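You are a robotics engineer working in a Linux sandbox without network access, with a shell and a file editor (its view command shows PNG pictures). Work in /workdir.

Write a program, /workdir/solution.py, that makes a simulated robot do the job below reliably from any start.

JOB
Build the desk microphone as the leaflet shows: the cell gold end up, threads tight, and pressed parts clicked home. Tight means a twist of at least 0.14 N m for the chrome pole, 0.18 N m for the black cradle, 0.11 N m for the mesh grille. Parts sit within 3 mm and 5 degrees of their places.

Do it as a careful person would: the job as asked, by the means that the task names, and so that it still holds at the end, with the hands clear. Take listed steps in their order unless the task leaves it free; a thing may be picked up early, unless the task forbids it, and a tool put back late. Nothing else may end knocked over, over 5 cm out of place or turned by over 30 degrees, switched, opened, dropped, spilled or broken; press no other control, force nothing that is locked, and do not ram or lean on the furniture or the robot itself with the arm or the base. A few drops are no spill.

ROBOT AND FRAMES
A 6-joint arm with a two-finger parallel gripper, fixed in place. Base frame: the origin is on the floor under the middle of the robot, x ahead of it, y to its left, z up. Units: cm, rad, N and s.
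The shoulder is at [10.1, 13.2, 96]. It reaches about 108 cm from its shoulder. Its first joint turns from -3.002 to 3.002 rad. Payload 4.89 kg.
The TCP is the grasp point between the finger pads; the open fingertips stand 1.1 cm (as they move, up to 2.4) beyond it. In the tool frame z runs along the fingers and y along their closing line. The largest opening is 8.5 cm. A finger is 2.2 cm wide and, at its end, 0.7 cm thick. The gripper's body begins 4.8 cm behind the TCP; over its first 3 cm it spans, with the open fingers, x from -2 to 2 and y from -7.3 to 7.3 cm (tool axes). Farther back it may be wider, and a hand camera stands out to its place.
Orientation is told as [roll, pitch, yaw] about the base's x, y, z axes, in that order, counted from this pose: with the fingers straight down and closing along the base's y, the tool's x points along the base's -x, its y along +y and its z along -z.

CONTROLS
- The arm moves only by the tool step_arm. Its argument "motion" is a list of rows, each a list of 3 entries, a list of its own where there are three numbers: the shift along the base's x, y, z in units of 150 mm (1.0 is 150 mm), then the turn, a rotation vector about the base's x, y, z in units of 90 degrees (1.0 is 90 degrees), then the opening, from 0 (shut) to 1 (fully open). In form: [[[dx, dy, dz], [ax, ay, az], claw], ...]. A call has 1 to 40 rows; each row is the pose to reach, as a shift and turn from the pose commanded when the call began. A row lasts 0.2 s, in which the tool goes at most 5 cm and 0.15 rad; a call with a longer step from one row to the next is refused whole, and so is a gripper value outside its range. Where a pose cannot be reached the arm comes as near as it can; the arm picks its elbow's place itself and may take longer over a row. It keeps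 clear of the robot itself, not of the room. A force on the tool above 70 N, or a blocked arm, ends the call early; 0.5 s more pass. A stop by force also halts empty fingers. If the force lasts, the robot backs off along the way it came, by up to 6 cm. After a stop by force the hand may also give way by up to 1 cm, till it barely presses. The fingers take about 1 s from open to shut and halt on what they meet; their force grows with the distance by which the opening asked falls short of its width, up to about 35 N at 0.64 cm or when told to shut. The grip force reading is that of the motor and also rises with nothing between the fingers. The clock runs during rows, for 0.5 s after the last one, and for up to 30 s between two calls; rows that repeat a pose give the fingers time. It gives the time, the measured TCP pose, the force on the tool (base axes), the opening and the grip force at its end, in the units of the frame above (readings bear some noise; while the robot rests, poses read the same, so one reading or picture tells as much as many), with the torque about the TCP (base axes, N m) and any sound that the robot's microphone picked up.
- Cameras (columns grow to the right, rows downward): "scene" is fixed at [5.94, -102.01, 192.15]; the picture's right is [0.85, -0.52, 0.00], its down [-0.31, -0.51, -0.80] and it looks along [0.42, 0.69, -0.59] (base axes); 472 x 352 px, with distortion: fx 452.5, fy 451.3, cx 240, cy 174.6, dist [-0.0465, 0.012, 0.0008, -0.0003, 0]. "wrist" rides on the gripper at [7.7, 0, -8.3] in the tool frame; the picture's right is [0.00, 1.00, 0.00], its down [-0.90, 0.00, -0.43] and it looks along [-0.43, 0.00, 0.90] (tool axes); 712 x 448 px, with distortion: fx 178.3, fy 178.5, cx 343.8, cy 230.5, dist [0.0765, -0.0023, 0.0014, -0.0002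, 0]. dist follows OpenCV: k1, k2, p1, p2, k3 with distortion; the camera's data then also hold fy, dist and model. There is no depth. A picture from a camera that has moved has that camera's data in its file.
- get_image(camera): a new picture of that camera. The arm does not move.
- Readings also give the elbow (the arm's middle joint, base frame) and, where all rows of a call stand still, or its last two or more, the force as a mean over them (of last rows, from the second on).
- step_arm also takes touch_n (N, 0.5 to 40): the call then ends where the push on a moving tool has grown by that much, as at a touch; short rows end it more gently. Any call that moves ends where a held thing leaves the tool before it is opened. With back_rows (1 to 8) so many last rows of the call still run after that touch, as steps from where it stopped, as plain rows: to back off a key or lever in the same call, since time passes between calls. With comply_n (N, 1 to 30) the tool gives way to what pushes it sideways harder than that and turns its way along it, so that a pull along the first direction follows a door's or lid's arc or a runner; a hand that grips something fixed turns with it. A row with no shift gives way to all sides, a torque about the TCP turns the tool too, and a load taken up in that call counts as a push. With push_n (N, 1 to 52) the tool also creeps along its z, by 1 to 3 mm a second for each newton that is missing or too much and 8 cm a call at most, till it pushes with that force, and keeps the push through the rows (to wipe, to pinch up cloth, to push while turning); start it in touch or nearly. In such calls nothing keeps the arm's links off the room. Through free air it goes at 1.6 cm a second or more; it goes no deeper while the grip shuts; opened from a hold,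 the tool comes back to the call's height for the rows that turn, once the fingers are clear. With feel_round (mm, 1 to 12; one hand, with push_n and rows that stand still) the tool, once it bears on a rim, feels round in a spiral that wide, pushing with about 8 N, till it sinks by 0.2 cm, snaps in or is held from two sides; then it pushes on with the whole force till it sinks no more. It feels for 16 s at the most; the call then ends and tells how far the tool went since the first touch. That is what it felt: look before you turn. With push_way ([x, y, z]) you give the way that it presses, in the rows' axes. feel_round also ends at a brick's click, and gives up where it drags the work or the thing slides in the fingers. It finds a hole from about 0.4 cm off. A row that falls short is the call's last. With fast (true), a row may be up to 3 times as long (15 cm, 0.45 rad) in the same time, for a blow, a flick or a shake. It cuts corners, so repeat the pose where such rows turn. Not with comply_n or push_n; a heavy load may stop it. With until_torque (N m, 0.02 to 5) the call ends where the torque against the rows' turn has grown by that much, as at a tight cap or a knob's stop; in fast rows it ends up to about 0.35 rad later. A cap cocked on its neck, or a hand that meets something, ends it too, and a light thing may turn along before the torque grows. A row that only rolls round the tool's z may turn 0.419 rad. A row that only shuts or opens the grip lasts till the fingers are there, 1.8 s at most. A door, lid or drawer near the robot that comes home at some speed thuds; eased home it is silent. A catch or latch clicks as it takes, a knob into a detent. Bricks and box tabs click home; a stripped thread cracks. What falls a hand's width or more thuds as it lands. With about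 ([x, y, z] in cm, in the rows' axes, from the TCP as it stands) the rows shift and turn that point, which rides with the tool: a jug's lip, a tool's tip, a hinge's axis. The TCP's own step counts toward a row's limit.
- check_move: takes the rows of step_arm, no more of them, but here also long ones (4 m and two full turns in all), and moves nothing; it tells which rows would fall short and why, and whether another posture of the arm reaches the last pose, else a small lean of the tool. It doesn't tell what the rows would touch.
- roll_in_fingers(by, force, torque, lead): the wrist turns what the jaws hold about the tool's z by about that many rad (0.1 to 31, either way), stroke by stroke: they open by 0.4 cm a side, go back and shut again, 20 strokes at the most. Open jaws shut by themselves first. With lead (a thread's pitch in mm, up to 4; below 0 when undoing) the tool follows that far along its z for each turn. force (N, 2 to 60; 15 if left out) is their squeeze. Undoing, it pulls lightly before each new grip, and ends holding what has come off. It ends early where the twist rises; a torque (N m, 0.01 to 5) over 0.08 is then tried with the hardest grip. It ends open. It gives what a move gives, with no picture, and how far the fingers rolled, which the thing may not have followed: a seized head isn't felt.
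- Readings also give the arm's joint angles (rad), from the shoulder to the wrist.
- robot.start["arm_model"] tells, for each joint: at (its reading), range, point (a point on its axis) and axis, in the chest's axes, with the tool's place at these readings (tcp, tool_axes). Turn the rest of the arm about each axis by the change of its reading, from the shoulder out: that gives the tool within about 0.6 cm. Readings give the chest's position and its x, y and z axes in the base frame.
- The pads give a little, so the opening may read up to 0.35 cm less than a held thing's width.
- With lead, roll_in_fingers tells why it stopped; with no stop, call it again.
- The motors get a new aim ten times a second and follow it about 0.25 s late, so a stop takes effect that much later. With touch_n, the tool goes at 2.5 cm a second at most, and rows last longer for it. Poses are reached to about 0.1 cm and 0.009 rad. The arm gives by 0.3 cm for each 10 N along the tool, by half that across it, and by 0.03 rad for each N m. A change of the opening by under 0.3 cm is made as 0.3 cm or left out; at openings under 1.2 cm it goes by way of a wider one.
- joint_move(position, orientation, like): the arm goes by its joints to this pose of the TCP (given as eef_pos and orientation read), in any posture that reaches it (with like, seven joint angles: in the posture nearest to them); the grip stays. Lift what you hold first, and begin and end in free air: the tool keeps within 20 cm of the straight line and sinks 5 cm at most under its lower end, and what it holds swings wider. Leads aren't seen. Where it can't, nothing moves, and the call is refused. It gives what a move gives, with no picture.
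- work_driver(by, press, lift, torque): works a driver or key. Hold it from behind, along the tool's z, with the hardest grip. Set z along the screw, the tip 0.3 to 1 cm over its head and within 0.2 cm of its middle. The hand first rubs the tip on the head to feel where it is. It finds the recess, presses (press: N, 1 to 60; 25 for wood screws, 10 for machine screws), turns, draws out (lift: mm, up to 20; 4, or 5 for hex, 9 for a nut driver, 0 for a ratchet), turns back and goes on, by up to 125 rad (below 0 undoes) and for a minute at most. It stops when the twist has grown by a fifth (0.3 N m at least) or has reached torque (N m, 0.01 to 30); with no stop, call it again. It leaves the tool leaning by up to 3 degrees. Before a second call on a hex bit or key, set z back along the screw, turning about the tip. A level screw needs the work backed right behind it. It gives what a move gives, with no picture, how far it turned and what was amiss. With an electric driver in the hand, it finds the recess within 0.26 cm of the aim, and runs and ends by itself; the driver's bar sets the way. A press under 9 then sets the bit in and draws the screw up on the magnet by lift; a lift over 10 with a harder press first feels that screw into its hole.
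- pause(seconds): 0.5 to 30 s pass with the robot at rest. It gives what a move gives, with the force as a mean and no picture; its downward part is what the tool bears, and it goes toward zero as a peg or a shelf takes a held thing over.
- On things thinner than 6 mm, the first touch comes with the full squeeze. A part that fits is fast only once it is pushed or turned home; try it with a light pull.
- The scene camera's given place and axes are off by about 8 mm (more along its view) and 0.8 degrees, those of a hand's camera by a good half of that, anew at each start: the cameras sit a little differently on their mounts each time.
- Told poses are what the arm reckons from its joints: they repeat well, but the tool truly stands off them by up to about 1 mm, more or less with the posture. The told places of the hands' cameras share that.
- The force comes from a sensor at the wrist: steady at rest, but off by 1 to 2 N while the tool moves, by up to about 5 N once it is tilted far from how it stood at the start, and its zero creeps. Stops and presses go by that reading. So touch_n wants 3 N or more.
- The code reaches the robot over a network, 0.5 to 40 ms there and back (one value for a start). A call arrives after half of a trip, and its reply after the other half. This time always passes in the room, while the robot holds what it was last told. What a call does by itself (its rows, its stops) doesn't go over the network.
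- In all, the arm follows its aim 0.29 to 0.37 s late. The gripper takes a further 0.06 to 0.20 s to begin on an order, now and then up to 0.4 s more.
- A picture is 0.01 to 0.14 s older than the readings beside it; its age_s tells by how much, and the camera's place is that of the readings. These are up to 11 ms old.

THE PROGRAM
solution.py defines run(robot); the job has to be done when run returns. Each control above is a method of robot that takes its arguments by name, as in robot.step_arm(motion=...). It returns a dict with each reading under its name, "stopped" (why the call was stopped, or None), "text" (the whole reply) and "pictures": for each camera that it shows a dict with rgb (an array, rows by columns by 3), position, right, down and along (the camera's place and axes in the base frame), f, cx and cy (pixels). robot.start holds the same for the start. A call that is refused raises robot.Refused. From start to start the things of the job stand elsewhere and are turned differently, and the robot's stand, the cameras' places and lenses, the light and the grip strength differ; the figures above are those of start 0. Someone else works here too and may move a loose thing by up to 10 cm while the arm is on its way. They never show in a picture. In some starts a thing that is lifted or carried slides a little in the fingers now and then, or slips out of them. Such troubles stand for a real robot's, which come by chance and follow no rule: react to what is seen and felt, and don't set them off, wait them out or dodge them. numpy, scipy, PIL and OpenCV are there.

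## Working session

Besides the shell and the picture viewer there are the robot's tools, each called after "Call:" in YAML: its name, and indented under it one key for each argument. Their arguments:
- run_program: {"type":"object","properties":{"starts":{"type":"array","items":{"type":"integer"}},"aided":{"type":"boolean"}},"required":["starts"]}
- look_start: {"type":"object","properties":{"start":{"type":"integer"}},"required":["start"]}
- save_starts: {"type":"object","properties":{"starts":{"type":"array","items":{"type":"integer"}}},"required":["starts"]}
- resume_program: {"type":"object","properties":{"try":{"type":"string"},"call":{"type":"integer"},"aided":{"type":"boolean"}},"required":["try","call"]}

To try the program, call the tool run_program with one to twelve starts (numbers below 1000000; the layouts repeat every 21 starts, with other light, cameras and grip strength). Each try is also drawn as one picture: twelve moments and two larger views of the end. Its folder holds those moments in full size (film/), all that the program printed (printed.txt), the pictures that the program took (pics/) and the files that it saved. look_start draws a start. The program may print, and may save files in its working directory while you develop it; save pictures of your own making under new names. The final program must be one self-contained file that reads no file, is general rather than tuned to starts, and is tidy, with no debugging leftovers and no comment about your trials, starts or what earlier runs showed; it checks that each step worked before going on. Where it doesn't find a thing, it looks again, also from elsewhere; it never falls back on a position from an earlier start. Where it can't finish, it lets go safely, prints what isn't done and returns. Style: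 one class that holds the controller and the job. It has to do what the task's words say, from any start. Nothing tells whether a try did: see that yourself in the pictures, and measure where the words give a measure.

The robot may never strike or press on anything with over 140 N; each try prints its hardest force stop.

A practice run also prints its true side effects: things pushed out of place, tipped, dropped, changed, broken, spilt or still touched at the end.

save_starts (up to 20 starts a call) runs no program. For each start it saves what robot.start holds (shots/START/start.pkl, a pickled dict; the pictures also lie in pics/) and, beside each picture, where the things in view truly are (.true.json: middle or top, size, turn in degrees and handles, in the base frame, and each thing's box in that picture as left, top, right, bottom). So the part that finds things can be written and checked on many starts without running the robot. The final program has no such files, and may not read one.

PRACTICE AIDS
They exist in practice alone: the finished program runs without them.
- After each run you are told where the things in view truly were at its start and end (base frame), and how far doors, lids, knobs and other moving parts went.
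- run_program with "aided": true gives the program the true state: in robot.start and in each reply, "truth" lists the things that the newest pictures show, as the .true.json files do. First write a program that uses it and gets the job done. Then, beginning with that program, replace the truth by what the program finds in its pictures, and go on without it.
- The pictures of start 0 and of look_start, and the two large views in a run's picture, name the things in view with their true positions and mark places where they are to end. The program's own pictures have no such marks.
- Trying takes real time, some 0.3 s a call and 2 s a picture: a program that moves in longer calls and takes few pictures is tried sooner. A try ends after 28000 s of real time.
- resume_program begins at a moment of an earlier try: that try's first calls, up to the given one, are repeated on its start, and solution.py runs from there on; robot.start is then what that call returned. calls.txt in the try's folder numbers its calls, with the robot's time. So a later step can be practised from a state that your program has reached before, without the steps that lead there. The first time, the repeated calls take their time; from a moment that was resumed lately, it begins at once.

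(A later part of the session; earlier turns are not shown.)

```bash
cd /workdir; ls; wc -l src/*; cat mk.sh; cat src/a_geom.py src/b_arm.py
```

```text
data
dev
mk.sh
pics
runs
shots
solution.py
src
start0
tab.py
  146 src/a_geom.py
   75 src/b_arm.py
   85 src/b_shapes.py
  104 src/c_cam.py
  213 src/d_fit.py
  194 src/e_plan.py
  455 src/f_job.py
 1272 total
#!/bin/bash
# mk.sh [dev [experiment.py]] : builds solution.py
cd /workdir; cat src/[a-z]_*.py > solution.py
if [ "$1" = dev ]; then [ -n "$2" ] && cat "$2" >> solution.py; cat dev/wrap.py >> solution.py; fi
python -c "import ast;ast.parse(open('/workdir/solution.py').read())" && wc -l solution.py
"""Builds the desk microphone. Lengths are in cm, angles in rad, forces in N, twists in N m.

A pose is a 4 x 4 matrix in the base frame. A part's own frame has its origin in the middle of the
part's foot and z along its axis, pointing up in the finished microphone.
"""
from itertools import islice, product
from types import SimpleNamespace

import cv2
import numpy as np
from scipy.optimize import least_squares
from scipy.spatial.transform import Rotation

X, Y, Z = np.eye(3)
TABLE = 80.0
DEGREE = np.pi / 180


# ---------------------------------------------------------------- poses

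def turn(vector):
    """Rotation matrices of rotation vectors."""
    vector = np.asarray(vector, float)
    return Rotation.from_rotvec(vector.reshape(-1, 3)).as_matrix().reshape(vector.shape + (3,))


def about(axis, angle):
    return turn(np.multiply.outer(angle, axis))


def pose(place=(0, 0, 0), axes=np.eye(3)):
    place, axes = np.asarray(place, float), np.asarray(axes, float)
    out = np.zeros(np.broadcast_shapes(place.shape[:-1], axes.shape[:-2]) + (4, 4))
    out[..., :3, :3], out[..., :3, 3], out[..., 3, 3] = axes, place, 1
    return out


def shifted(poses, by):
    return pose(poses[..., :3, 3] + by, poses[..., :3, :3])


def carry(poses, points):
    """Points of a body's frame, for each of its poses."""
    return points @ np.swapaxes(poses[..., :3, :3], -1, -2) + poses[..., None, :3, 3]


def length(vectors):
    return np.sqrt(np.einsum('...i,...i->...', vectors, vectors))


def unit(vectors):
    return vectors / np.maximum(length(vectors), 1e-9)[..., None]


def heading(vector):
    return np.arctan2(vector[..., 1], vector[..., 0])


def wrapped(angle, period=2 * np.pi):
    return (angle + period / 2) % period - period / 2


def hand_axes(yaw, pitch=0.0):
    """Tool axes with the fingers down, pitched away from the camera's side and then yawed."""
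    return about(Z, yaw) @ about(Y, -np.asarray(pitch)) @ np.diag([-1.0, 1.0, -1.0])


# ---------------------------------------------------------------- shapes

def lathe(profile, sides=24, stretch=(1, 1), at=np.eye(4), step=0.4):
    """Samples of the faces and creases of a turned shape, or with four sides of a box.

    The profile lists (radius, height, finish of the band up to the next entry) from the middle of
    the foot round to the middle of the top.
    """
    angle = (np.arange(sides + 1) + 0.5) * 2 * np.pi / sides
    rim = np.stack([np.cos(angle) * stretch[0], np.sin(angle) * stretch[1], 0 * angle], 1)
    rim *= np.sqrt(2) if sides == 4 else 1
    rings = carry(at, np.array([rim * max(r, 1e-3) + Z * z for r, z, _ in profile]))
    normals = unit(np.cross(rings[1:, 1:] - rings[:-1, :-1], rings[1:, :-1] - rings[:-1, 1:]))
    faces, creases = [], []

    def spread(size):
        count = int(np.ceil(size / step))
        return (np.arange(count)[:, None] + 0.5) / count

    def crease(a, b, normal, other, sharp):
        along = spread(length(b - a))
        creases.extend([*point, *unit(b - a), *normal, *other, length(b - a) / len(along), sharp]
                       for point in a + along * (b - a))

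    for i, j in product(range(len(profile) - 1), range(sides)):
        a, b, c, d = rings[i, j], rings[i, j + 1], rings[i + 1, j], rings[i + 1, j + 1]
        normal, finish = normals[i, j], profile[i][2]
        rows = spread(length(c + d - a - b) / 2)
        for left, right in zip(a + rows * (c - a), b + rows * (d - b)):
            along = spread(length(right - left))
            area = length(np.cross(right - left, c - a)) / len(rows) / len(along)
            if finish != 'any':
                faces.extend([*point, *normal, area, FINISHES.index(finish)] for point in left + along * (right - left))
        crease(a, c, normal, normals[i, j - 1], normal @ normals[i, j - 1] < .5)
        if i:
            crease(a, b, normal, normals[i - 1, j], finish != profile[i - 1][2] and (finish != 'any' or length(normal - normals[i - 1, j]) > .1))
    return np.array(faces), np.array(creases)


def solid(middle, radius, half_height, half_width=None):
    """A cylinder along z, or with a half width a box, as a coarse stand-in for clearances."""
    return (middle if np.ndim(middle) == 2 else pose(middle)), radius, half_width, half_height


def distance(solids, points):
    """Signed distance of points from the nearest of the solids."""
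    nearest = np.full(points.shape[:-1], 99.0)
    for at, radius, half_width, half_height in solids:
        local = np.abs((points - at[:3, 3]) @ at[:3, :3])
        if half_width is None:
            gaps = np.hypot(local[..., 0], local[..., 1]) - radius, local[..., 2] - half_height
        else:
            gaps = local[..., 0] - radius, local[..., 1] - half_width, local[..., 2] - half_height
        outside = np.sqrt(sum(np.maximum(gap, 0) ** 2 for gap in gaps))
        nearest = np.minimum(nearest, outside + np.minimum(np.maximum.reduce(gaps), 0))
    return nearest


def edge_points(one):
    """Points round the foot and the top of a solid."""
    at, radius, half_width, half_height = one
    rim = about(Z, np.arange(32) * np.pi / 16) @ X
    rim = rim * radius if half_width is None else rim / abs(rim).max(1, keepdims=True) * [radius, half_width, 0]
    return carry(at, np.concatenate([rim + height * Z for height in np.linspace(-half_height, half_height, 5)]))


def placed(solids, at):
    return [(at @ own, *sizes) for own, *sizes in solids]


def column(radius, low, high, x=0.0):
    return solid((x, 0, (low + high) / 2), radius, (high - low) / 2)


def shape(pieces, solids, radius, height, fringe=()):
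    """A thing's model. Its fringe, such as leaves, hides little but has to be kept clear of."""
    faces, creases = (np.concatenate(part) for part in zip(*pieces))
    return SimpleNamespace(faces=faces, creases=creases, solids=solids, bulk=solids + list(fringe), radius=radius,
                           height=height, heart=np.average(faces[:, 2], weights=faces[:, 6]))


# ---------------------------------------------------------------- the arm

SHOULDER = np.array([6.0, 0.0, 96.0])
UPPER_ARM, FOREARM, OFFSET, WRIST, HAND = 42.5, 39.2, 13.4, 10.0, 24.2
JOINTS_LOW = np.array([-2.9, -1.55, 0.2, -1.05, 0.25, -2.9])
JOINTS_HIGH = np.array([2.9, 1.85, 2.75, 4.65, 2.89, 2.9])
ARM_RADIUS, PAD_HALF_WIDTH, PAD_LENGTH = 4.6, 1.1, 3.75


def arm_plane(first_joint):
    out = np.stack([np.cos(first_joint), np.sin(first_joint), 0 * first_joint], -1)
    return out, np.cross(Z, out)


def joints_for(tools):
    """The six joint angles that give tool poses, in the arm's usual posture."""
    fingers = tools[..., :3, 2]
    wrist = tools[..., :3, 3] - HAND * fingers - SHOULDER
    first = heading(wrist) - np.arcsin(np.minimum(OFFSET / np.maximum(length(wrist[..., :2]), 1e-6), 1))
    out, left = arm_plane(first)
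    link = unit(np.cross(fingers, left))
    end = wrist - WRIST * link
    ahead, above = np.sum(end * out, -1), end[..., 2]
    elbow = np.arccos(np.clip((ahead ** 2 + above ** 2 - UPPER_ARM ** 2 - FOREARM ** 2) / (2 * UPPER_ARM * FOREARM), -1, 1))
    lift = np.arctan2(ahead, above) - np.arctan2(FOREARM * np.sin(elbow), UPPER_ARM + FOREARM * np.cos(elbow))
    bend = lift + elbow - np.arctan2(np.sum(link * out, -1), link[..., 2]) + np.pi / 2
    swing = np.arccos(np.clip(np.sum(fingers * left, -1), -1, 1))
    roll = np.arctan2(np.sum(tools[..., :3, 1] * link, -1), -np.sum(tools[..., :3, 0] * link, -1))
    return np.stack([first, lift, elbow, bend, swing, roll], -1)


def within_range(joints):
    return np.all((joints > JOINTS_LOW) & (joints < JOINTS_HIGH), -1)


def arm_at(joints):
    """The tool poses at joint angles, and the middles of balls that cover the forearm and wrist."""
    out, left = arm_plane(joints[..., 0])
    lift, elbow, bend, swing, roll = (joints[..., k, None] for k in range(1, 6))
    upper, fore, link = (np.sin(a) * out + np.cos(a) * Z for a in (lift, lift + elbow, lift + elbow - bend + np.pi / 2))
    fingers = np.cos(swing) * left + np.sin(swing) * np.cross(left, link)
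    across = np.cross(fingers, link)
    end = SHOULDER + UPPER_ARM * upper + FOREARM * fore
    wrist = end + OFFSET * left + WRIST * link
    axes = np.stack([-np.sin(roll) * across - np.cos(roll) * link, np.sin(roll) * link - np.cos(roll) * across, fingers], -1)
    balls = ([end + .7 * left - k * fore for k in (3, 6, 9, 12, 16, 20, 24)] + [end + k * left for k in (-1.8, 1, 4, 7, 10)]
             + [wrist - k * link for k in (12, 9, 6, 3)] + [wrist + k * fingers for k in (-2, 1, 4, 7, 10)])
    return pose(wrist + HAND * fingers, axes), np.stack(balls, -2)


def fingertip(opening):
    """How far the fingertips stand beyond the TCP."""
    return np.sqrt(5.75 ** 2 - (opening / 2 - .55) ** 2) - 3.3


def hand_balls(opening):
    """Balls (x, y, z, radius) in the tool frame that cover the gripper and what is mounted on it."""
    tip, pad = fingertip(opening), opening / 2
    finger = [(x, pad + .35, tip - z, .38) for x in (-.75, 0, .75) for z in (.35, 1.1, 1.9, 2.7, 3.4)]
    knuckle, crank = np.array([0, pad + 2.57, tip - 5.1]), np.array([0, 5.7 + opening / 14, -6.35 - .28 * opening])
    finger += [(x, pad + y, tip - z, r) for x in (-.55, .55) for y, z, r in ((.8, 3.4, .75), (1.6, 4.3, .9))]
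    finger += [(*(knuckle + k * (crank - knuckle) + x * X), .85) for k in (0, .33, .66, 1) for x in (-.45, .45)]
    finger += [(x, 1.32 + k * (pad - .55), -7.75 + k * (tip + 3.3), .8) for k in (.25, .5, .75, 1) for x in (-1.25, 1.25)]
    finger += [(0, 4.3, -9, 1.6), (0, 1.6, -8, 2.3), (-4.2, 1.5, -10.3, 2.4)]
    return np.array(finger + [(x, -y, z, r) for x, y, z, r in finger]
                    + [(0, 0, -10, 3.9), (0, 0, -12, 3.9), (5.5, 0, -10.7, 1.4), (8.4, 0, -9.5, 3.0)])


def jaw_space(opening):
    """Points in the tool frame that fill the space which the fingers sweep as they shut."""
    points = np.mgrid[-1.1:1.2:2.2, -1:1.1:.25, 0:7].reshape(3, -1).T
    side = points[:, 1] * (opening / 2 + .7)
    return np.c_[points[:, 0], side, fingertip(2 * np.maximum(abs(side) - .7, 0)) - points[:, 2]]
```

```bash
cd /workdir; cat src/b_shapes.py src/c_cam.py src/d_fit.py
```

```text
# ---------------------------------------------------------------- the things

# Mean and spread of each finish's brightness, warmth and greenness, in logs relative to the wooden top.
LOOKS = {
    'wood': (-0.02, -0.02, 0.00, 0.14, 0.05, 0.015),
    'black': (-0.83, -0.38, -0.03, 0.21, 0.11, 0.020),
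    'chrome': (0.19, -0.36, -0.03, 0.15, 0.06, 0.014),
    'mesh': (-0.08, -0.39, -0.02, 0.14, 0.08, 0.014),
    'satin': (0.07, -0.26, 0.00, 0.12, 0.05, 0.015),
    'white': (0.32, -0.45, -0.02, 0.27, 0.09, 0.016),
    'red': (-0.47, 0.57, -0.25, 0.14, 0.13, 0.059),
    'green': (-0.66, -0.10, 0.32, 0.28, 0.18, 0.132),
    'gold': (-0.22, 0.56, 0.23, 0.15, 0.18, 0.067),
    'blue': (-0.22, -0.76, -0.11, 0.14, 0.20, 0.026),
    'dark': (-1.81, -0.16, -0.01, 0.41, 0.12, 0.037),
    'grey': (-0.56, -0.40, -0.04, 0.20, 0.11, 0.016),
    'oak': (-0.27, 0.17, 0.03, 0.18, 0.08, 0.020),
    'paper': (0.45, -0.45, -0.02, 0.24, 0.04, 0.013),
    'leaf': (-0.98, -0.20, 0.40, 0.43, 0.12, 0.207),
    'maroon': (-0.37, 0.29, -0.32, 0.16, 0.15, 0.075),
    'mirror': (-0.17, -0.14, 0.00, 0.19, 0.11, 0.020),
    'thread': (-0.10, -0.33, -0.02, 0.20, 0.10, 0.015),
    'any': (-0.30, -0.30, 0.00, 0.70, 0.60, 0.300),
}
FINISHES = list(LOOKS)
METALS = [FINISHES.index(name) for name in ('chrome', 'satin')]


def turned(profile, solids):
    return shape([lathe(profile)], solids, max(band[0] for band in profile), profile[-1][1])


def bare_top(x, y, half_depth, half_width):
    faces, creases = lathe([(1, 0, 'wood'), (0, 0, 'wood')], 4, (half_depth, half_width), pose((x, y, 0)), 1.5)
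    return faces, creases[:0]


SOCKET = np.array([5.45, 0.0, 0.0])
DISC = pose((0, 0, 18.7), about(Y, np.pi / 2))
SHEET = pose((-9.65, 0, 0), about(Y, 0.468))
SHAPES = {
    'base': shape([lathe([(0, 0, 'black'), (7, 0, 'black'), (7, .6, 'black'), (2.2, 1.5, 'black'), (1.4, 2.2, 'black'),
                          (.5, 2.2, 'thread'), (.5, 3.4, 'chrome'), (0, 3.4, 'chrome')], 48)],
                  [column(7, 0, .7), column(4.5, 0, 1.2), column(2.2, 0, 2.2), column(.5, 0, 3.4)], radius=7, height=3.4,
                  fringe=[column(6.5, 0, 3)]),
    'socket': shape([lathe([(.88, .9, 'black'), (.88, 3, 'black'), (.4, 3, 'dark'), (0, 3, 'dark')], 4, at=pose(SOCKET), step=.15)],
                    [solid(SOCKET + 1.5 * Z, .88, 1.5, .88)], radius=7, height=3),
    'pole': turned([(0, 0, 'dark'), (.5, 0, 'chrome'), (1.1, 0, 'chrome'), (1.1, 6, 'chrome'), (.5, 6, 'thread'), (.5, 7.9, 'chrome'),
                    (0, 7.9, 'chrome')], [column(1.1, 0, 6), column(.5, 6, 7.9)]),
    'ring': turned([(0, 0, 'any'), (.55, 0, 'red'), (1.6, 0, 'red'), (1.6, .9, 'red'), (.55, .9, 'any'), (0, .9, 'any')],
                   [column(1.6, 0, .9)]),
    'cradle': turned([(0, 0, 'black'), (1.2, 0, 'black'), (1.2, 1.4, 'black'), (2.4, 1.4, 'black'), (2.4, 2.05, 'grey'),
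                      (2.4, 2.25, 'black'), (2.4, 3.3, 'grey'), (2.4, 3.5, 'black'), (2.4, 4.05, 'black'),
                      (2.28, 4.2, 'black'), (2.03, 4.2, 'dark'), (0, 4.2, 'dark')],
                     [column(1.2, 0, 1.4), column(2.4, 1.4, 4.2)]),
    'barrel': turned([(0, 0, 'satin'), (1.65, 0, 'satin'), (1.9, .25, 'satin'), (1.9, 5.7, 'blue'), (1.9, 6.3, 'satin'),
                      (1.9, 6.9, 'satin'), (1.6, 6.9, 'satin'), (1.6, 7.7, 'satin'), (1.05, 7.7, 'satin'),
                      (1.05, 8.6, 'satin'), (.75, 8.6, 'dark'), (0, 8.6, 'dark')],
                     [column(1.9, 0, 6.9), column(1.6, 6.9, 7.7), column(1.05, 7.7, 8.6)]),
    'cell': turned([(0, 0, 'any'), (.7, 0, 'green'), (.7, 3.4, 'gold'), (.7, 4.85, 'gold'), (0, 5, 'gold')],
                   [column(.7, 0, 5)]),
    'capsule': turned([(0, 0, 'any'), (1.4, 0, 'white'), (1.4, 1.9, 'gold'), (1.4, 2.8, 'gold'), (1.25, 2.95, 'gold'),
                       (0, 3, 'gold')], [column(1.4, 0, 3)]),
    'grille': turned([(0, 0, 'dark'), (1.65, 0, 'satin'), (2.1, 0, 'satin'), (2.1, 1, 'mesh'), (2.15, 2, 'mesh'), (2.15, 4.2, 'mesh'),
                      (1.9, 4.75, 'mesh'), (1.2, 5.15, 'mesh'), (0, 5.3, 'mesh')], [column(2.15, 0, 4.6), column(1.5, 4.6, 5.3)]),
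    'shield': shape([lathe([(0, 0, 'chrome'), (.35, 0, 'chrome'), (.35, 1.4, 'chrome')], 4, step=.2),
                     lathe([(.35, 1.4, 'black'), (.8, 1.4, 'black'), (.8, 4.9, 'black'), (.3, 4.9, 'black'), (.3, 14.7, 'black')]),
                     lathe([(0, -.38, 'black'), (4, -.38, 'black'), (4, .38, 'black'), (0, .38, 'black')], 48, at=DISC)],
                    [column(.5, 0, 1.4), column(.8, 1.4, 4.9), column(.3, 4.9, 14.7), solid(DISC, 4, .4)],
                    radius=.8, height=22.7),
    'block': shape([lathe([(1, 0, 'oak'), (1, 2.2, 'oak'), (0, 2.2, 'oak')], 4, (7.5, 2.2))],
                   [solid(1.1 * Z, 7.5, 1.1, 2.2)], radius=7.8, height=2.2),
    'leaflet': shape([lathe([(1, 0, 'paper'), (1, 7, 'any'), (1, 29.7, 'any'), (0, 29.7, 'any')], 4, (.05, 21), SHEET, 1.5),
                      bare_top(-12.65, 0, 3, 21), bare_top(-6, 25, 7, 4), bare_top(-6, -25, 7, 4)],
                     [solid(SHEET @ pose((.5, 0, 14.85)), .5, 14.85, 21)], radius=21, height=26.5,
                     fringe=[solid(SHEET @ pose((10, 0, 9.85)), 10, 20, 21)]),
    'books': shape([lathe([(1, 2.2, 'maroon'), (0, 2.2, 'maroon')], 4, (10, 13), step=1.5)], [solid(1.1 * Z, 10, 1.1, 13)],
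                   radius=13, height=2.2, fringe=[solid(1.2 * Z, 12.8, 1.2, 15.8)]),
    'pen pot': shape([lathe([(0, 0, 'any'), (4, 0, 'black'), (4, .3, 'black'), (0, .3, 'black')], step=.7)], [column(4, 0, .3)],
                     radius=4, height=.3, fringe=[column(4.2, 0, 10), column(4.8, 10, 17.7)]),
    'fern': shape([lathe([(4.3, 0, 'white'), (5.6, 4, 'white'), (5.8, 8, 'leaf'), (0, 16, 'leaf')], step=1)],
                  [column(4.3, 0, 8)], radius=6, height=16, fringe=[column(6.5, 0, 9), column(13, 8, 24)]),
}


# ---------------------------------------------------------------- pictures

def project(view, points):
    """Pixels of points in the base frame."""
    local = ((points - view.at[:3, 3]) @ view.at[:3, :3]).astype(np.float32)
    depth = np.maximum(local[..., 2], 1e-3)
    x, y = np.clip(local[..., 0] / depth, -3, 3), np.clip(local[..., 1] / depth, -3, 3)
    k1, k2, p1, p2, k3 = view.dist
    r2 = x * x + y * y
    gain = 1 + r2 * (k1 + r2 * (k2 + r2 * k3)) + 2 * (p1 * y + p2 * x)
    fx, fy, cx, cy = view.lens
    return np.stack([fx * (x * gain + p2 * r2) + cx, fy * (y * gain + p1 * r2) + cy], -1)


def sight_lines(view, pixels):
    """Directions of pixels in the camera's frame."""
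    fx, fy, cx, cy = view.lens
    flat = cv2.undistortPointsIter(np.reshape(pixels, (-1, 1, 2)).astype(float), np.array([[fx, 0, cx], [0, fy, cy], [0, 0, 1]]),
                                   np.array(view.dist), None, None, (3, 40, 1e-8))[:, 0]
    return np.c_[flat, np.ones(len(flat))]


def sample(image, pixels):
    """Bilinear values of an image, zero outside it."""
    flat = pixels.reshape(-1, 2).astype(np.float32)
    rows = np.r_[flat, np.zeros((1024 - len(flat) % 1024, 2), np.float32)].reshape(-1, 1024, 2)
    values = cv2.remap(image, rows, None, cv2.INTER_LINEAR).reshape((-1,) + image.shape[2:])
    return values[:len(flat)].reshape(pixels.shape[:-1] + image.shape[2:])


def hidden(view, points, solids):
    """Which points lie behind one of the solids."""
    way = view.at[:3, 3] - points
    reach, way = length(way), unit(way)
    gone, behind = np.full(len(points), 0.3), np.zeros(len(points), bool)
    for _ in range(16):
        gap = distance(solids, points + way * np.minimum(gone, reach)[:, None])
        behind |= gap < -0.08
        gone += np.maximum(gap, 0.35)
    return behind


def outline(view, body, at):
    """Which crease samples of a body show as lines in the picture."""
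    eye = (view.at[:3, 3] - at[:3, 3]) @ at[:3, :3]
    way = eye - body.creases[:, :3]
    one, other = (np.einsum('ij,ij->i', way, body.creases[:, k:k + 3]) > 0 for k in (6, 9))
    return (one != other) | (one & other & (body.creases[:, 13] > 0))


def on_table(view, pixels):
    way = sight_lines(view, pixels) @ view.at[:3, :3].T
    return view.at[:3, 3] + way * ((TABLE - view.at[2, 3]) / np.minimum(way[:, 2], -1e-3))[:, None]


def cover(view, clouds):
    """Takes the outline of each cloud of points out of a picture's open pixels."""
    for points in clouds:
        points = points[(points - view.at[:3, 3]) @ view.at[:3, 2] > 1]
        if len(points):
            cv2.fillConvexPoly(view.open, cv2.convexHull(np.round(project(view, points)).astype(np.int32)), 0)


def mask_hand(view, margin):
    """Marks the pixels that the gripper leaves open."""
    view.open = np.ones(view.rgb.shape[:2], np.float32)
    corners = unit(np.array([way for way in product((-1, 0, 1), repeat=3) if any(way)], float))
    balls = hand_balls(view.opening)[:-2]
    cover(view, carry(view.tool, balls[:, None, :3] + corners * (balls[:, 3, None, None] + margin)))


def without(view, solids):
    """A picture with the solids blanked out."""
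    rest = SimpleNamespace(**{**vars(view), 'open': view.open.copy()})
    cover(rest, map(edge_points, solids))
    return rest


def develop(view, is_top):
    """Expresses a picture's colours relative to the wooden top, which cancels exposure and colour cast."""
    rgb = cv2.GaussianBlur(view.rgb.astype(np.float32), (0, 0), 0.7)
    pixels = np.mgrid[4:rgb.shape[1]:8, 4:rgb.shape[0]:8].reshape(2, -1).T
    seen = sample(rgb, pixels)
    wooden = uncovered(view, pixels) & (seen[:, 0] > 1.15 * seen[:, 2]) & (seen[:, 0] < 1.55 * seen[:, 1]) & (seen[:, 0] > 45)
    top = wooden & is_top(on_table(view, pixels))
    rgb /= np.median(seen[next((choice for choice in (top, wooden) if choice.sum() > 30), slice(None))], 0) + 1e-3
    grey = rgb.mean(2, keepdims=True)
    view.tones = grey / np.float32(np.sqrt(3)) + 2 * (rgb - grey)
    colours = np.log(rgb + .08) - np.float32(np.log(1.08))
    colours = colours @ np.float32([[1 / 3, 1, -.5], [1 / 3, 0, 1], [1 / 3, -1, -.5]])
    usual = sum((.7 if name == 'wood' else .3 / len(LOOKS)) * np.exp(log_chance(colours, k)) for k, name in enumerate(LOOKS))
    view.colours = np.dstack([colours, np.log(usual)])


def log_chance(colours, finish):
    look = np.float32(list(LOOKS.values()))[finish]
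    off = (colours - look[..., :3]) / look[..., 3:]
    return -4 * np.log1p(np.einsum('...i,...i->...', off, off) / 5) - np.log(look[..., 3:].prod(-1))


def uncovered(view, pixels):
    return sample(view.open, pixels) > 0.99


# ---------------------------------------------------------------- finding things

EDGE_STEP, EDGE_WORTH = 0.3, 12.0


def likeness(view, pixels, finish):
    """Log odds that pixels show the given finishes."""
    seen = sample(view.colours, pixels)
    return np.clip(log_chance(seen[..., :3], finish) - seen[..., 3], -3, 3)


def faces_seen(view, faces, poses):
    """The places of face samples, the pixels that each covers and its finish. Chrome that mirrors the top can't be seen."""
    points, normals = carry(poses, faces[:, :3]), faces[:, 3:6] @ np.swapaxes(poses[..., :3, :3], -1, -2)
    way = view.at[:3, 3] - points
    facing, finish = np.sum(way * normals, -1), faces[:, 7].astype(int)
    mirrors = np.isin(finish, METALS) & (2 * facing * normals[..., 2] < way[..., 2])
    area = faces[:, 6] * np.maximum(facing, 0) / length(way) ** 3 * view.lens[0] ** 2 * ~(mirrors & (finish == METALS[0]))
    return points, area, np.where(mirrors, FINISHES.index('mirror'), finish)


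def marks(view, body, at, solids, count, rng):
    """Samples of the faces and lines of a body that a picture should show, with their weights."""
    solids = solids + placed(body.solids, at)

    def choose(rows, shown):
        shown = np.flatnonzero(shown)
        rows = rows[rng.permutation(shown)[:count]]
        points = carry(at, rows[:, :3])
        keep = uncovered(view, project(view, points)) & ~hidden(view, points, solids)
        return rows[keep], points[keep], len(shown) / max(len(rows), 1)

    faces, _, share = choose(body.faces, faces_seen(view, body.faces, at)[1] > 0)
    _, area, finish = faces_seen(view, faces, at)
    area *= share
    lines, points, share = choose(body.creases, outline(view, body, at))
    along = (project(view, points + .05 * lines[:, 3:6] @ at[:3, :3].T) - project(view, points)) / .05
    return SimpleNamespace(view=view, faces=faces[:, :3], finish=finish, area=area, lines=lines[:, :3],
                           across=unit(along)[:, ::-1] * [1, -1], span=share * lines[:, 12] * length(along))


def agreement(seen, poses, reach=1.0):
    """How well the colours and the lines of a picture agree with a body at each of the poses."""
    view = seen.view
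    colours = likeness(view, project(view, carry(poses, seen.faces)), seen.finish) @ seen.area
    pixels = project(view, carry(poses, seen.lines))
    step = length(sample(view.tones, pixels + reach * seen.across) - sample(view.tones, pixels - reach * seen.across))
    return colours, (step / (step + EDGE_STEP)) @ seen.span


def freedoms(shifts=(), turns=()):
    return np.array([np.r_[shift, 0, 0, 0] for shift in shifts] + [np.r_[0, 0, 0, vector] for vector in turns])


def on_top(shift, yaw):
    """The freedom of a thing that rests on the top."""
    return freedoms([shift * X, shift * Y], [yaw * Z])


def middle(body, at):
    return at[..., :3, 3] + body.height / 2 * at[..., :3, 2]


def fit(views, body, at, freedom, solids=(), count=160, rounds=10):
    """The pose near a guess that agrees best with the pictures.

    Each row of freedom is a likely error of the guess: a shift and a turn about the body's middle.
    """
    rng = np.random.default_rng(0)
    pivot, best, spread = middle(body, at), np.zeros(len(freedom)), np.eye(len(freedom))

    def moved(amounts):
        change = amounts @ freedom
        axes = turn(change[..., 3:])
        return pose(pivot + change[..., :3] - axes @ pivot, axes) @ at

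    seen = [marks(view, body, at, list(solids), count, rng) for view in views]
    for stage in range(rounds):
        if stage == rounds // 2:
            seen = [marks(view, body, moved(best), list(solids), count, rng) for view in views]
        tries = rng.multivariate_normal(np.zeros(len(best)), spread, 10 * len(best) + 10)
        tries = best + np.r_[tries, -tries]
        poses, reach = moved(tries), 2.0 if stage < rounds // 3 else 1.0
        score = sum(colours + EDGE_WORTH / reach * lines for colours, lines in (agreement(one, poses, reach) for one in seen))
        elite = tries[np.argsort(-score)[:len(tries) // 7]]
        spread = .25 * spread + .75 * (elite - best).T @ (elite - best) / len(elite)
        best = elite.mean(0)
    at = moved(best)
    colours, lines = np.sum([agreement(one, at) for one in seen], 0)
    area, span = sum(one.area.sum() for one in seen), sum(one.span.sum() for one in seen)
    colour, sharpness = colours / max(area, 1), lines / max(span, 1)
    return SimpleNamespace(at=at, score=colours + EDGE_WORTH * lines, area=area, colour=colour, lines=sharpness,
                           quality=colour + 8 * sharpness)


def rests(name, yaws):
    """The ways in which a thing can rest over the origin, each in so many turns as matter."""
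    body, spin = SHAPES[name], pose(0 * Z, about(Z, np.arange(yaws) * 2 * np.pi / yaws))
    upright = pose(.8 * Z if name == 'shield' else 0 * Z)
    ways = [spin @ upright if name in ('block', 'books', 'shield') else upright[None]]
    if name in ('pole', 'cradle', 'barrel', 'cell', 'capsule', 'grille', 'shield'):
        ways.append(spin @ pose((-body.heart, 0, body.radius), about(Y, np.pi / 2)))
    if name in ('cradle', 'barrel', 'cell', 'capsule', 'grille'):
        ways.append(pose([body.height * Z], about(X, np.pi)))
    return ways


def gain(measure, views, before):
    """By how much more pictures show of something than those taken before."""
    return sum(map(measure, views)) - sum(map(measure, before))


def candidates(views, before, name, spots, solids):
    """Resting poses of a thing over those spots where the pictures show its colours."""
    body, poses = SHAPES[name], []
    spots, around = spots[distance(solids, spots + .3 * Z) > 0], about(Z, np.arange(4) * np.pi / 2) @ X * (body.radius + 1.5)

    def shows(view, points):
        pixels = project(view, points)
        return uncovered(view, pixels) * np.max([likeness(view, pixels, k) for k in set(body.faces[:, 7].astype(int))], 0)

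    for way in rests(name, 16):
        hearts = spots + carry(way[0], body.heart * Z[None])[0]
        promise = gain(lambda view: shows(view, hearts) - shows(view, hearts[:, None] + around).mean(1) / 3, views, before)
        poses.extend((pose(spots[np.argsort(-promise)[:6000 // len(way)]])[:, None] @ way).reshape(-1, 4, 4))
    points = carry(np.reshape(poses, (-1, 4, 4)), body.faces[::len(body.faces) // 16, :3])
    low = points[..., 2:] < TABLE + 3
    return np.reshape(poses, (-1, 4, 4))[np.sum(distance(solids, np.where(low, points * [1, 1, 0] + (TABLE + .4) * Z, points)) < -.2, 1) < 4]


def best_apart(poses, body, most):
    """The leading poses, but only so many from each hand's breadth of the top."""
    counts, keep = {}, []
    for cell in map(tuple, middle(body, poses)[:, :2] // 5):
        counts[cell] = counts.get(cell, 0) + 1
        keep.append(counts[cell] <= most)
    return poses[np.array(keep, bool)]


def search(views, before, body, poses, solids):
    """The best fit among many rough poses, if there is any. What the pictures taken before show as well doesn't count."""
    rng, found = np.random.default_rng(0), []

    def colour_score(view):
        points, area, finish = faces_seen(view, faces, poses)
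        pixels = project(view, points)
        return np.sum(area / faces[:, 6] * uncovered(view, pixels) * likeness(view, pixels, finish), 1)

    for count in (30, 200):
        faces = body.faces[rng.choice(len(body.faces), count, p=body.faces[:, 6] / body.faces[:, 6].sum())]
        poses = best_apart(poses[np.argsort(-gain(colour_score, views, before))], body, 60)[:800]
    while len(poses) and len(found) < 6:
        one = fit(views, body, poses[0], on_top(.4 + body.radius / 20, .15), solids, 100, 6)
        earlier = fit(before, body, one.at, on_top(.1, 0), solids, 100, 2).quality if before else 0
        found.append((one.quality - max(earlier, 0), one.area, one.at))
        poses = poses[(length(middle(body, poses) - middle(body, poses[0])) > 3) | (abs(poses[:, :3, 2] @ poses[0, :3, 2]) < .7)]
    novelty, _, best = max(found, key=lambda one: one[0] * one[1] ** .2, default=(0, 0, None))
    if novelty < 1.2:
        return None
    turned_round = pose(middle(body, best)) @ pose(0 * Z, about(Z, np.pi)) @ shifted(best, -middle(body, best))
    return max((fit(views, body, at, on_top(.3 + body.radius / 50, .05), solids) for at in (best, turned_round)),
               key=lambda one: one.score)


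def spots_on(at, half_depth, half_width, step):
    """A grid of points about the origin of a level frame."""
    return carry(at, np.mgrid[-half_depth:half_depth:step, -half_width:half_width:step, 0:1].reshape(3, -1).T)


def bareness(views, points):
    """Mean log odds that the pictures show bare wood at points of the top."""
    seen = [(uncovered(view, pixels), likeness(view, pixels, 0)) for view in views for pixels in [project(view, points)]]
    return (sum(shown * odds for shown, odds in seen) - 1) / (sum(shown for shown, _ in seen) + .3)


def find_top(views, leaflet):
    """The wooden top as a flat box, from the steps in the pictures at its front edge and ends."""
    frames = leaflet @ pose(-15 * X, about(Z, np.arange(-.2, .2, .015)))
    maps = bareness(views, spots_on(frames, 30, 90, .5)).reshape(-1, 120, 360)
    across = maps[:, :, 100:280].mean(2)
    k, front = np.unravel_index(np.argmax(across[:, 2:60] - across[:, :58]), (len(frames), 58))
    right, left = np.flatnonzero(np.percentile(maps[k, front + 3:front + 25], 70, axis=0) > -1.3)[[0, -1]] / 2 - 90
    front, back = (front + 1) / 2 - 30, 25
    return solid(frames[k] @ pose(((front + back) / 2, (left + right) / 2, 0)), (back - front) / 2, 0, (left - right) / 2)


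def calibrated(views, things, mount):
    """The hand camera's offset from its told place that makes the pictures of things agree."""
    names, sightings = list(things), []
    for view, (k, name) in product(views, enumerate(names)):
        body, at = SHAPES[name], things[name]
        others = [one for other in names if other != name for one in placed(SHAPES[other].solids, things[other])]
        way = middle(body, at) - view.at[:3, 3]
        across = unit(np.cross(way, view.at[:3, 1]))
        found = fit([view], body, at, freedoms([.25 * across, .25 * unit(np.cross(way, across))]), others, rounds=8)
        whole = faces_seen(view, body.faces, at)[1].sum()
        if found.area > .7 * whole and found.colour > .8:
            sightings.append((view.told, unit((middle(body, found.at) - view.at[:3, 3]) @ view.at[:3, :3]), k))
    if len(sightings) < 12:
        return mount
    told, ways, which = (np.array(column) for column in zip(*sightings))
    places = np.array([middle(SHAPES[name], things[name]) for name in names])

    def misses(x):
        eyes = told @ pose(x[:3], turn(x[3:6]))
        points = places + np.c_[x[6:].reshape(-1, 2), np.zeros(len(names))]
        seen = unit(np.einsum('ni,nij->nj', points[which] - eyes[:, :3, 3], eyes[:, :3, :3]))
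        return np.r_[(seen - ways).ravel() / .002, x[:3] / .5, x[3:6] / .01, x[6:]]

    x = least_squares(misses, np.zeros(6 + 2 * len(names)), loss='soft_l1').x
    return pose(x[:3], turn(x[3:6]))
```

```bash
cd /workdir; cat src/e_plan.py
```

```text
# ---------------------------------------------------------------- the parts and how to hold them

OPEN, GAPE, LIFT, MARGIN = 8.5, 1.7, 3.0, 0.3


def spec(width, stretch, tip, seat, loose, fixing, twist=None, shut=0.0):
    """A part's width and the stretch of its axis that has this width, the height of the fingertips on it, the height of its
    seat over the top, how far above that it rests until it is fixed, the twist to give it and the opening that holds it."""
    return SimpleNamespace(width=width, stretch=stretch, tip=tip, seat=seat, loose=loose, fixing=fixing, twist=twist, shut=shut)


PARTS = {
    'pole': spec(2.2, (0, 6), 2.6, 2.2, .6, 'screw', twist=.16),
    'ring': spec(3.2, (0, .9), .2, 8.2, 0, 'lay', shut=2.9),
    'cradle': spec(4.8, (1.4, 4.2), 1.3, 9.1, .6, 'screw', twist=.24),
    'barrel': spec(3.8, (.3, 6.9), 3.2, 10.9, .15, 'press'),
    'cell': spec(1.4, (0, 5), 3.7, 15.5, .3, 'lay'),
    'capsule': spec(2.8, (0, 3), .5, 18.7, .15, 'press'),
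    'grille': spec(4.3, (0, 4.2), .6, 17.85, .4, 'screw', twist=.15),
    'shield': spec(1.6, (1.4, 4.9), None, 1.6, .2, 'press'),
}


def seat(name):
    """A part's place in the frame of the base."""
    return pose(PARTS[name].seat * Z + SOCKET * (name == 'shield'))


def stack(names):
    """The model of the base with the named parts on its axis."""
    bodies = [(SHAPES['base'], 0)] + [(SHAPES[name], PARTS[name].seat) for name in names]
    pieces = [[np.c_[rows[:, :3] + height * Z, rows[:, 3:]] for rows in (body.faces, body.creases)] for body, height in bodies]
    solids = [one for body, height in bodies for one in placed(body.solids, pose(height * Z))]
    return shape(pieces, solids, SHAPES['base'].radius, max(body.height + height for body, height in bodies))


def spins(count):
    return pose(0 * Z, about(Z, np.arange(count) * 2 * np.pi / count))


def upright(at):
    return at[..., 2, 2] > .95


def grasp(name, pitch, height, depth):
    """The tool's pose in a part's frame with the fingertips so deep past that height of its axis."""
    axes = hand_axes(0, pitch)
    return pose(height * Z + (depth - fingertip(PARTS[name].width)) * axes[:, 2], axes)


def grasps(name, pitches):
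    """The ways to hold a part at those pitches, all round it, and how firm each is."""
    part, found = PARTS[name], []
    axis, body = np.outer(np.arange(*part.stretch, .05), Z), hand_balls(part.width)
    body = body[body[:, 3] > .8]
    for pitch, height, depth in product(pitches, np.linspace(part.stretch[0], part.stretch[1] + 1.5, 11), (-1.8, -1.3, -.8, -.5, -.2, .1, .4, .8, 1.3, 2)):
        tool = grasp(name, pitch * DEGREE, height, depth)
        across, _, along = (carry(np.linalg.inv(tool), axis) - fingertip(part.width) * Z).T
        pinched = axis[(abs(across) < PAD_HALF_WIDTH - .3) & (along < 0) & (along > -PAD_LENGTH), 2]
        if .05 * len(pinched) > min(.9, .5 * np.ptp(part.stretch)) and np.all(
                distance(SHAPES[name].solids, carry(tool, body[:, :3])) > body[:, 3] - .15):
            found.append((tool, .5 * min(.05 * len(pinched), 2.8) - .15 * abs(pinched.mean() - np.mean(part.stretch)) + .2 * min(depth, 1)))
    tools, firmness = map(np.array, zip(*found))
    return (spins(48)[:, None] @ tools).reshape(-1, 4, 4), np.tile(firmness, 48)


# ---------------------------------------------------------------- planning

def room(tools, opening, solids, load=np.zeros((0, 3))):
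    """The least clearance of arm, hand and load (points in the tool frame) at each tool pose; negative where it won't do.

    The hand's balls grow with their distance from the fingers. The gap to the top, which is well known, counts threefold.
    """
    joints, hand = joints_for(tools), hand_balls(opening)
    points = np.r_[hand[:, :3], load]
    radii = np.r_[hand[:, 3] + .05 * np.maximum(length(hand[:, :3]) - 5, 0), np.zeros(len(load))]
    result = np.where(within_range(joints), 3 * np.min(tools[..., 2, :3] @ points.T + tools[..., 2, 3:] - radii - TABLE, -1), -9.0)
    usable = result > 0
    arm = arm_at(joints[usable])[1]
    arm_gaps = np.minimum(distance(solids, arm), arm[..., 2] - TABLE) - ARM_RADIUS
    gaps = distance(solids, carry(tools[usable], points)) - radii
    result[usable] = np.minimum(result[usable], np.minimum(gaps.min(-1), arm_gaps.min(-1)))
    return result


def drawn_back(tools, by):
    return tools @ pose(np.multiply.outer(-np.asarray(by, float), Z))


def lead(name, holds):
    """How far the open hand has to draw back from a grasp to be clear of the part."""
    points = carry(np.linalg.inv(holds), SHAPES[name].faces[::37, :3])
    return np.max(np.where(abs(points[..., 0]) < 2, fingertip(PARTS[name].width) - points[..., 2], 0), -1) + 1.5


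def room_to_handle(name, at, holds, solids):
    """The clearance for the open hand to come and go along its fingers, and for the shut hand to go up and down."""
    tools, width = at @ holds, PARTS[name].width
    result = np.where((tools[:, 2, 2] < -.25) & (abs(tools[:, 2, 1]) < .3), 9.0, -9.0)
    leads = np.zeros(len(tools))
    leads[result > 0] = lead(name, holds[result > 0] if holds.ndim == 3 else holds)
    for back, up, gape in ((0, 0, 0), (0, 0, GAPE), (0, LIFT, 0), (.35, 0, GAPE), (.7, 0, GAPE), (1, 0, GAPE)):
        usable = result > 0
        there = shifted(drawn_back(tools[usable], back * leads[usable]), up * Z)
        result[usable] = np.minimum(result[usable], room(there, width + gape, solids))
    return result


def plan_centring(name, at, solids, margin=MARGIN):
    """Two grasps from above, a quarter turn apart, that centre a standing part in the fingers, or None."""
    holds = spins(24) @ grasp(name, 0, PARTS[name].tip, 0)
    gaps, rolls = np.minimum(room_to_handle(name, at, holds, solids), 1.5), joints_for(at @ holds)[:, 5]
    pairs = [[k, (k + 6) % 24] for k in range(24) if abs(rolls[k] - rolls[(k + 6) % 24]) < 2]
    best = max(pairs, key=lambda pair: gaps[pair].sum() + 3 * gaps[pair].min() - .1 * abs(rolls[pair[1]]))
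    return holds[best] if upright(at) and gaps[best].min() > margin else None


def plan_transfer(name, at, pitches, goals, costs, solids):
    """A grasp that takes a part from its pose to a goal, and that goal, or None. Each row of goals has its cost."""
    def ease(tools, gaps):
        return np.where(gaps > MARGIN, 2 * np.minimum(gaps, 1.2) + tools[:, 2, 2] ** 2 - 3 * abs(tools[:, 2, 1]), -np.inf)

    holds, worth = grasps(name, sorted({side * pitch for pitch in pitches for side in (-1, 1)}))
    goals, costs = goals.reshape(-1, 4, 4), np.repeat(costs, goals.shape[1])
    worth += ease(at @ holds, room_to_handle(name, at, holds, solids))
    best, best_worth, tried = None, -np.inf, {}
    for k in np.argsort(-worth):
        if not len(goals) or worth[k] + 3.4 - costs.min() <= best_worth:
            break
        lean = (*np.round(holds[k, :3, 2], 1), holds[k, 2, 0] > 0)
        tried[lean] = tried.get(lean, 0) + 1
        if tried[lean] <= 3:
            total = worth[k] + ease(goals @ holds[k], room_to_handle(name, goals, holds[k], solids)) - costs
            if total.max() > best_worth:
                best, best_worth = (holds[k], goals[total.argmax()]), total.max()
    return best


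def rotation_between(start, end):
    return Rotation.from_matrix(np.reshape(end[..., :3, :3] @ np.swapaxes(start[..., :3, :3], -1, -2), (-1, 3, 3))).as_rotvec()


def straight(start, end, step, angle_step=.12):
    """Poses at even steps along a line, the end included."""
    shift, swing = end[:3, 3] - start[:3, 3], rotation_between(start, end)[0]
    count = int(max(length(shift) / step, length(swing) / angle_step)) + 1
    share = np.arange(1, count + 1)[:, None] / count
    return pose(start[:3, 3] + share * shift, turn(share * swing) @ start[:3, :3])


def through(stations):
    """Tool poses, a row's step apart, as the joints go evenly from station to station."""
    poses = []
    for start, end in zip(stations, stations[1:]):
        fine = arm_at(np.linspace(start, end, 9))[0]
        steps = max(length(np.diff(fine[:, :3, 3], axis=0)).max() / 2.5, length(rotation_between(fine[:-1], fine[1:])).max() / .125)
        poses.extend(arm_at(np.linspace(start, end, int(8 * steps) + 2)[1:])[0])
    return np.array(poses)


def route(start, goal, clearance, cruise):
    """A clear way between tool poses, at the cruising height or as little above it as can be, or None."""
    rng, ends = np.random.default_rng(0), np.array([start, goal])
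    inward = unit((SHOULDER - ends[:, :3, 3]) * [1, 1, 0])
    rise = max(*ends[:, 2, 3], cruise) - ends[:, 2, 3]

    def detours():
        if ends[:, 2, 3].min() > cruise or length((goal - start)[:3, 3]) < 5:
            yield []
        for back, up in sorted(product((0, 6, 14, 24), (0, 3, 7, 12, 18, 25, 32)), key=lambda way: 2 * way[0] + way[1]):
            yield joints_for(shifted(ends, np.outer(rise + up, Z) + back * inward))
        yield []
        for _ in range(250):
            up = rng.uniform(0, 25)
            lifted = joints_for(shifted(ends, np.outer(rng.uniform(0, up, 2), Z) + rng.uniform(-1, 8, (2, 1)) * inward))
            between = shifted(arm_at(lifted[0] + rng.random(6) * (lifted[1] - lifted[0]))[0], up * Z + rng.uniform(0, 20) * inward[0])
            yield lifted[0], joints_for(between), lifted[1]

    at_ends, best, best_gap = clearance(ends), None, -9
    for count, stations in enumerate(detours()):
        if not all(map(within_range, stations)):
            continue
        poses = through([joints_for(start), *stations, joints_for(goal)])
        away = length(poses[:, None, :3, 3] - ends[:, :3, 3])
        gaps, ramp = clearance(poses), np.min(at_ends + .2 * away, 1)
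        if np.all(gaps > np.minimum(ramp - .25, 2)):
            return poses
        if np.min(gaps - np.minimum(ramp - .25, .4)) > best_gap:
            best, best_gap = poses, np.min(gaps - np.minimum(ramp - .25, .4))
        if count > 60 and best_gap > .3:
            break
    return best if best_gap > 0 else None
```

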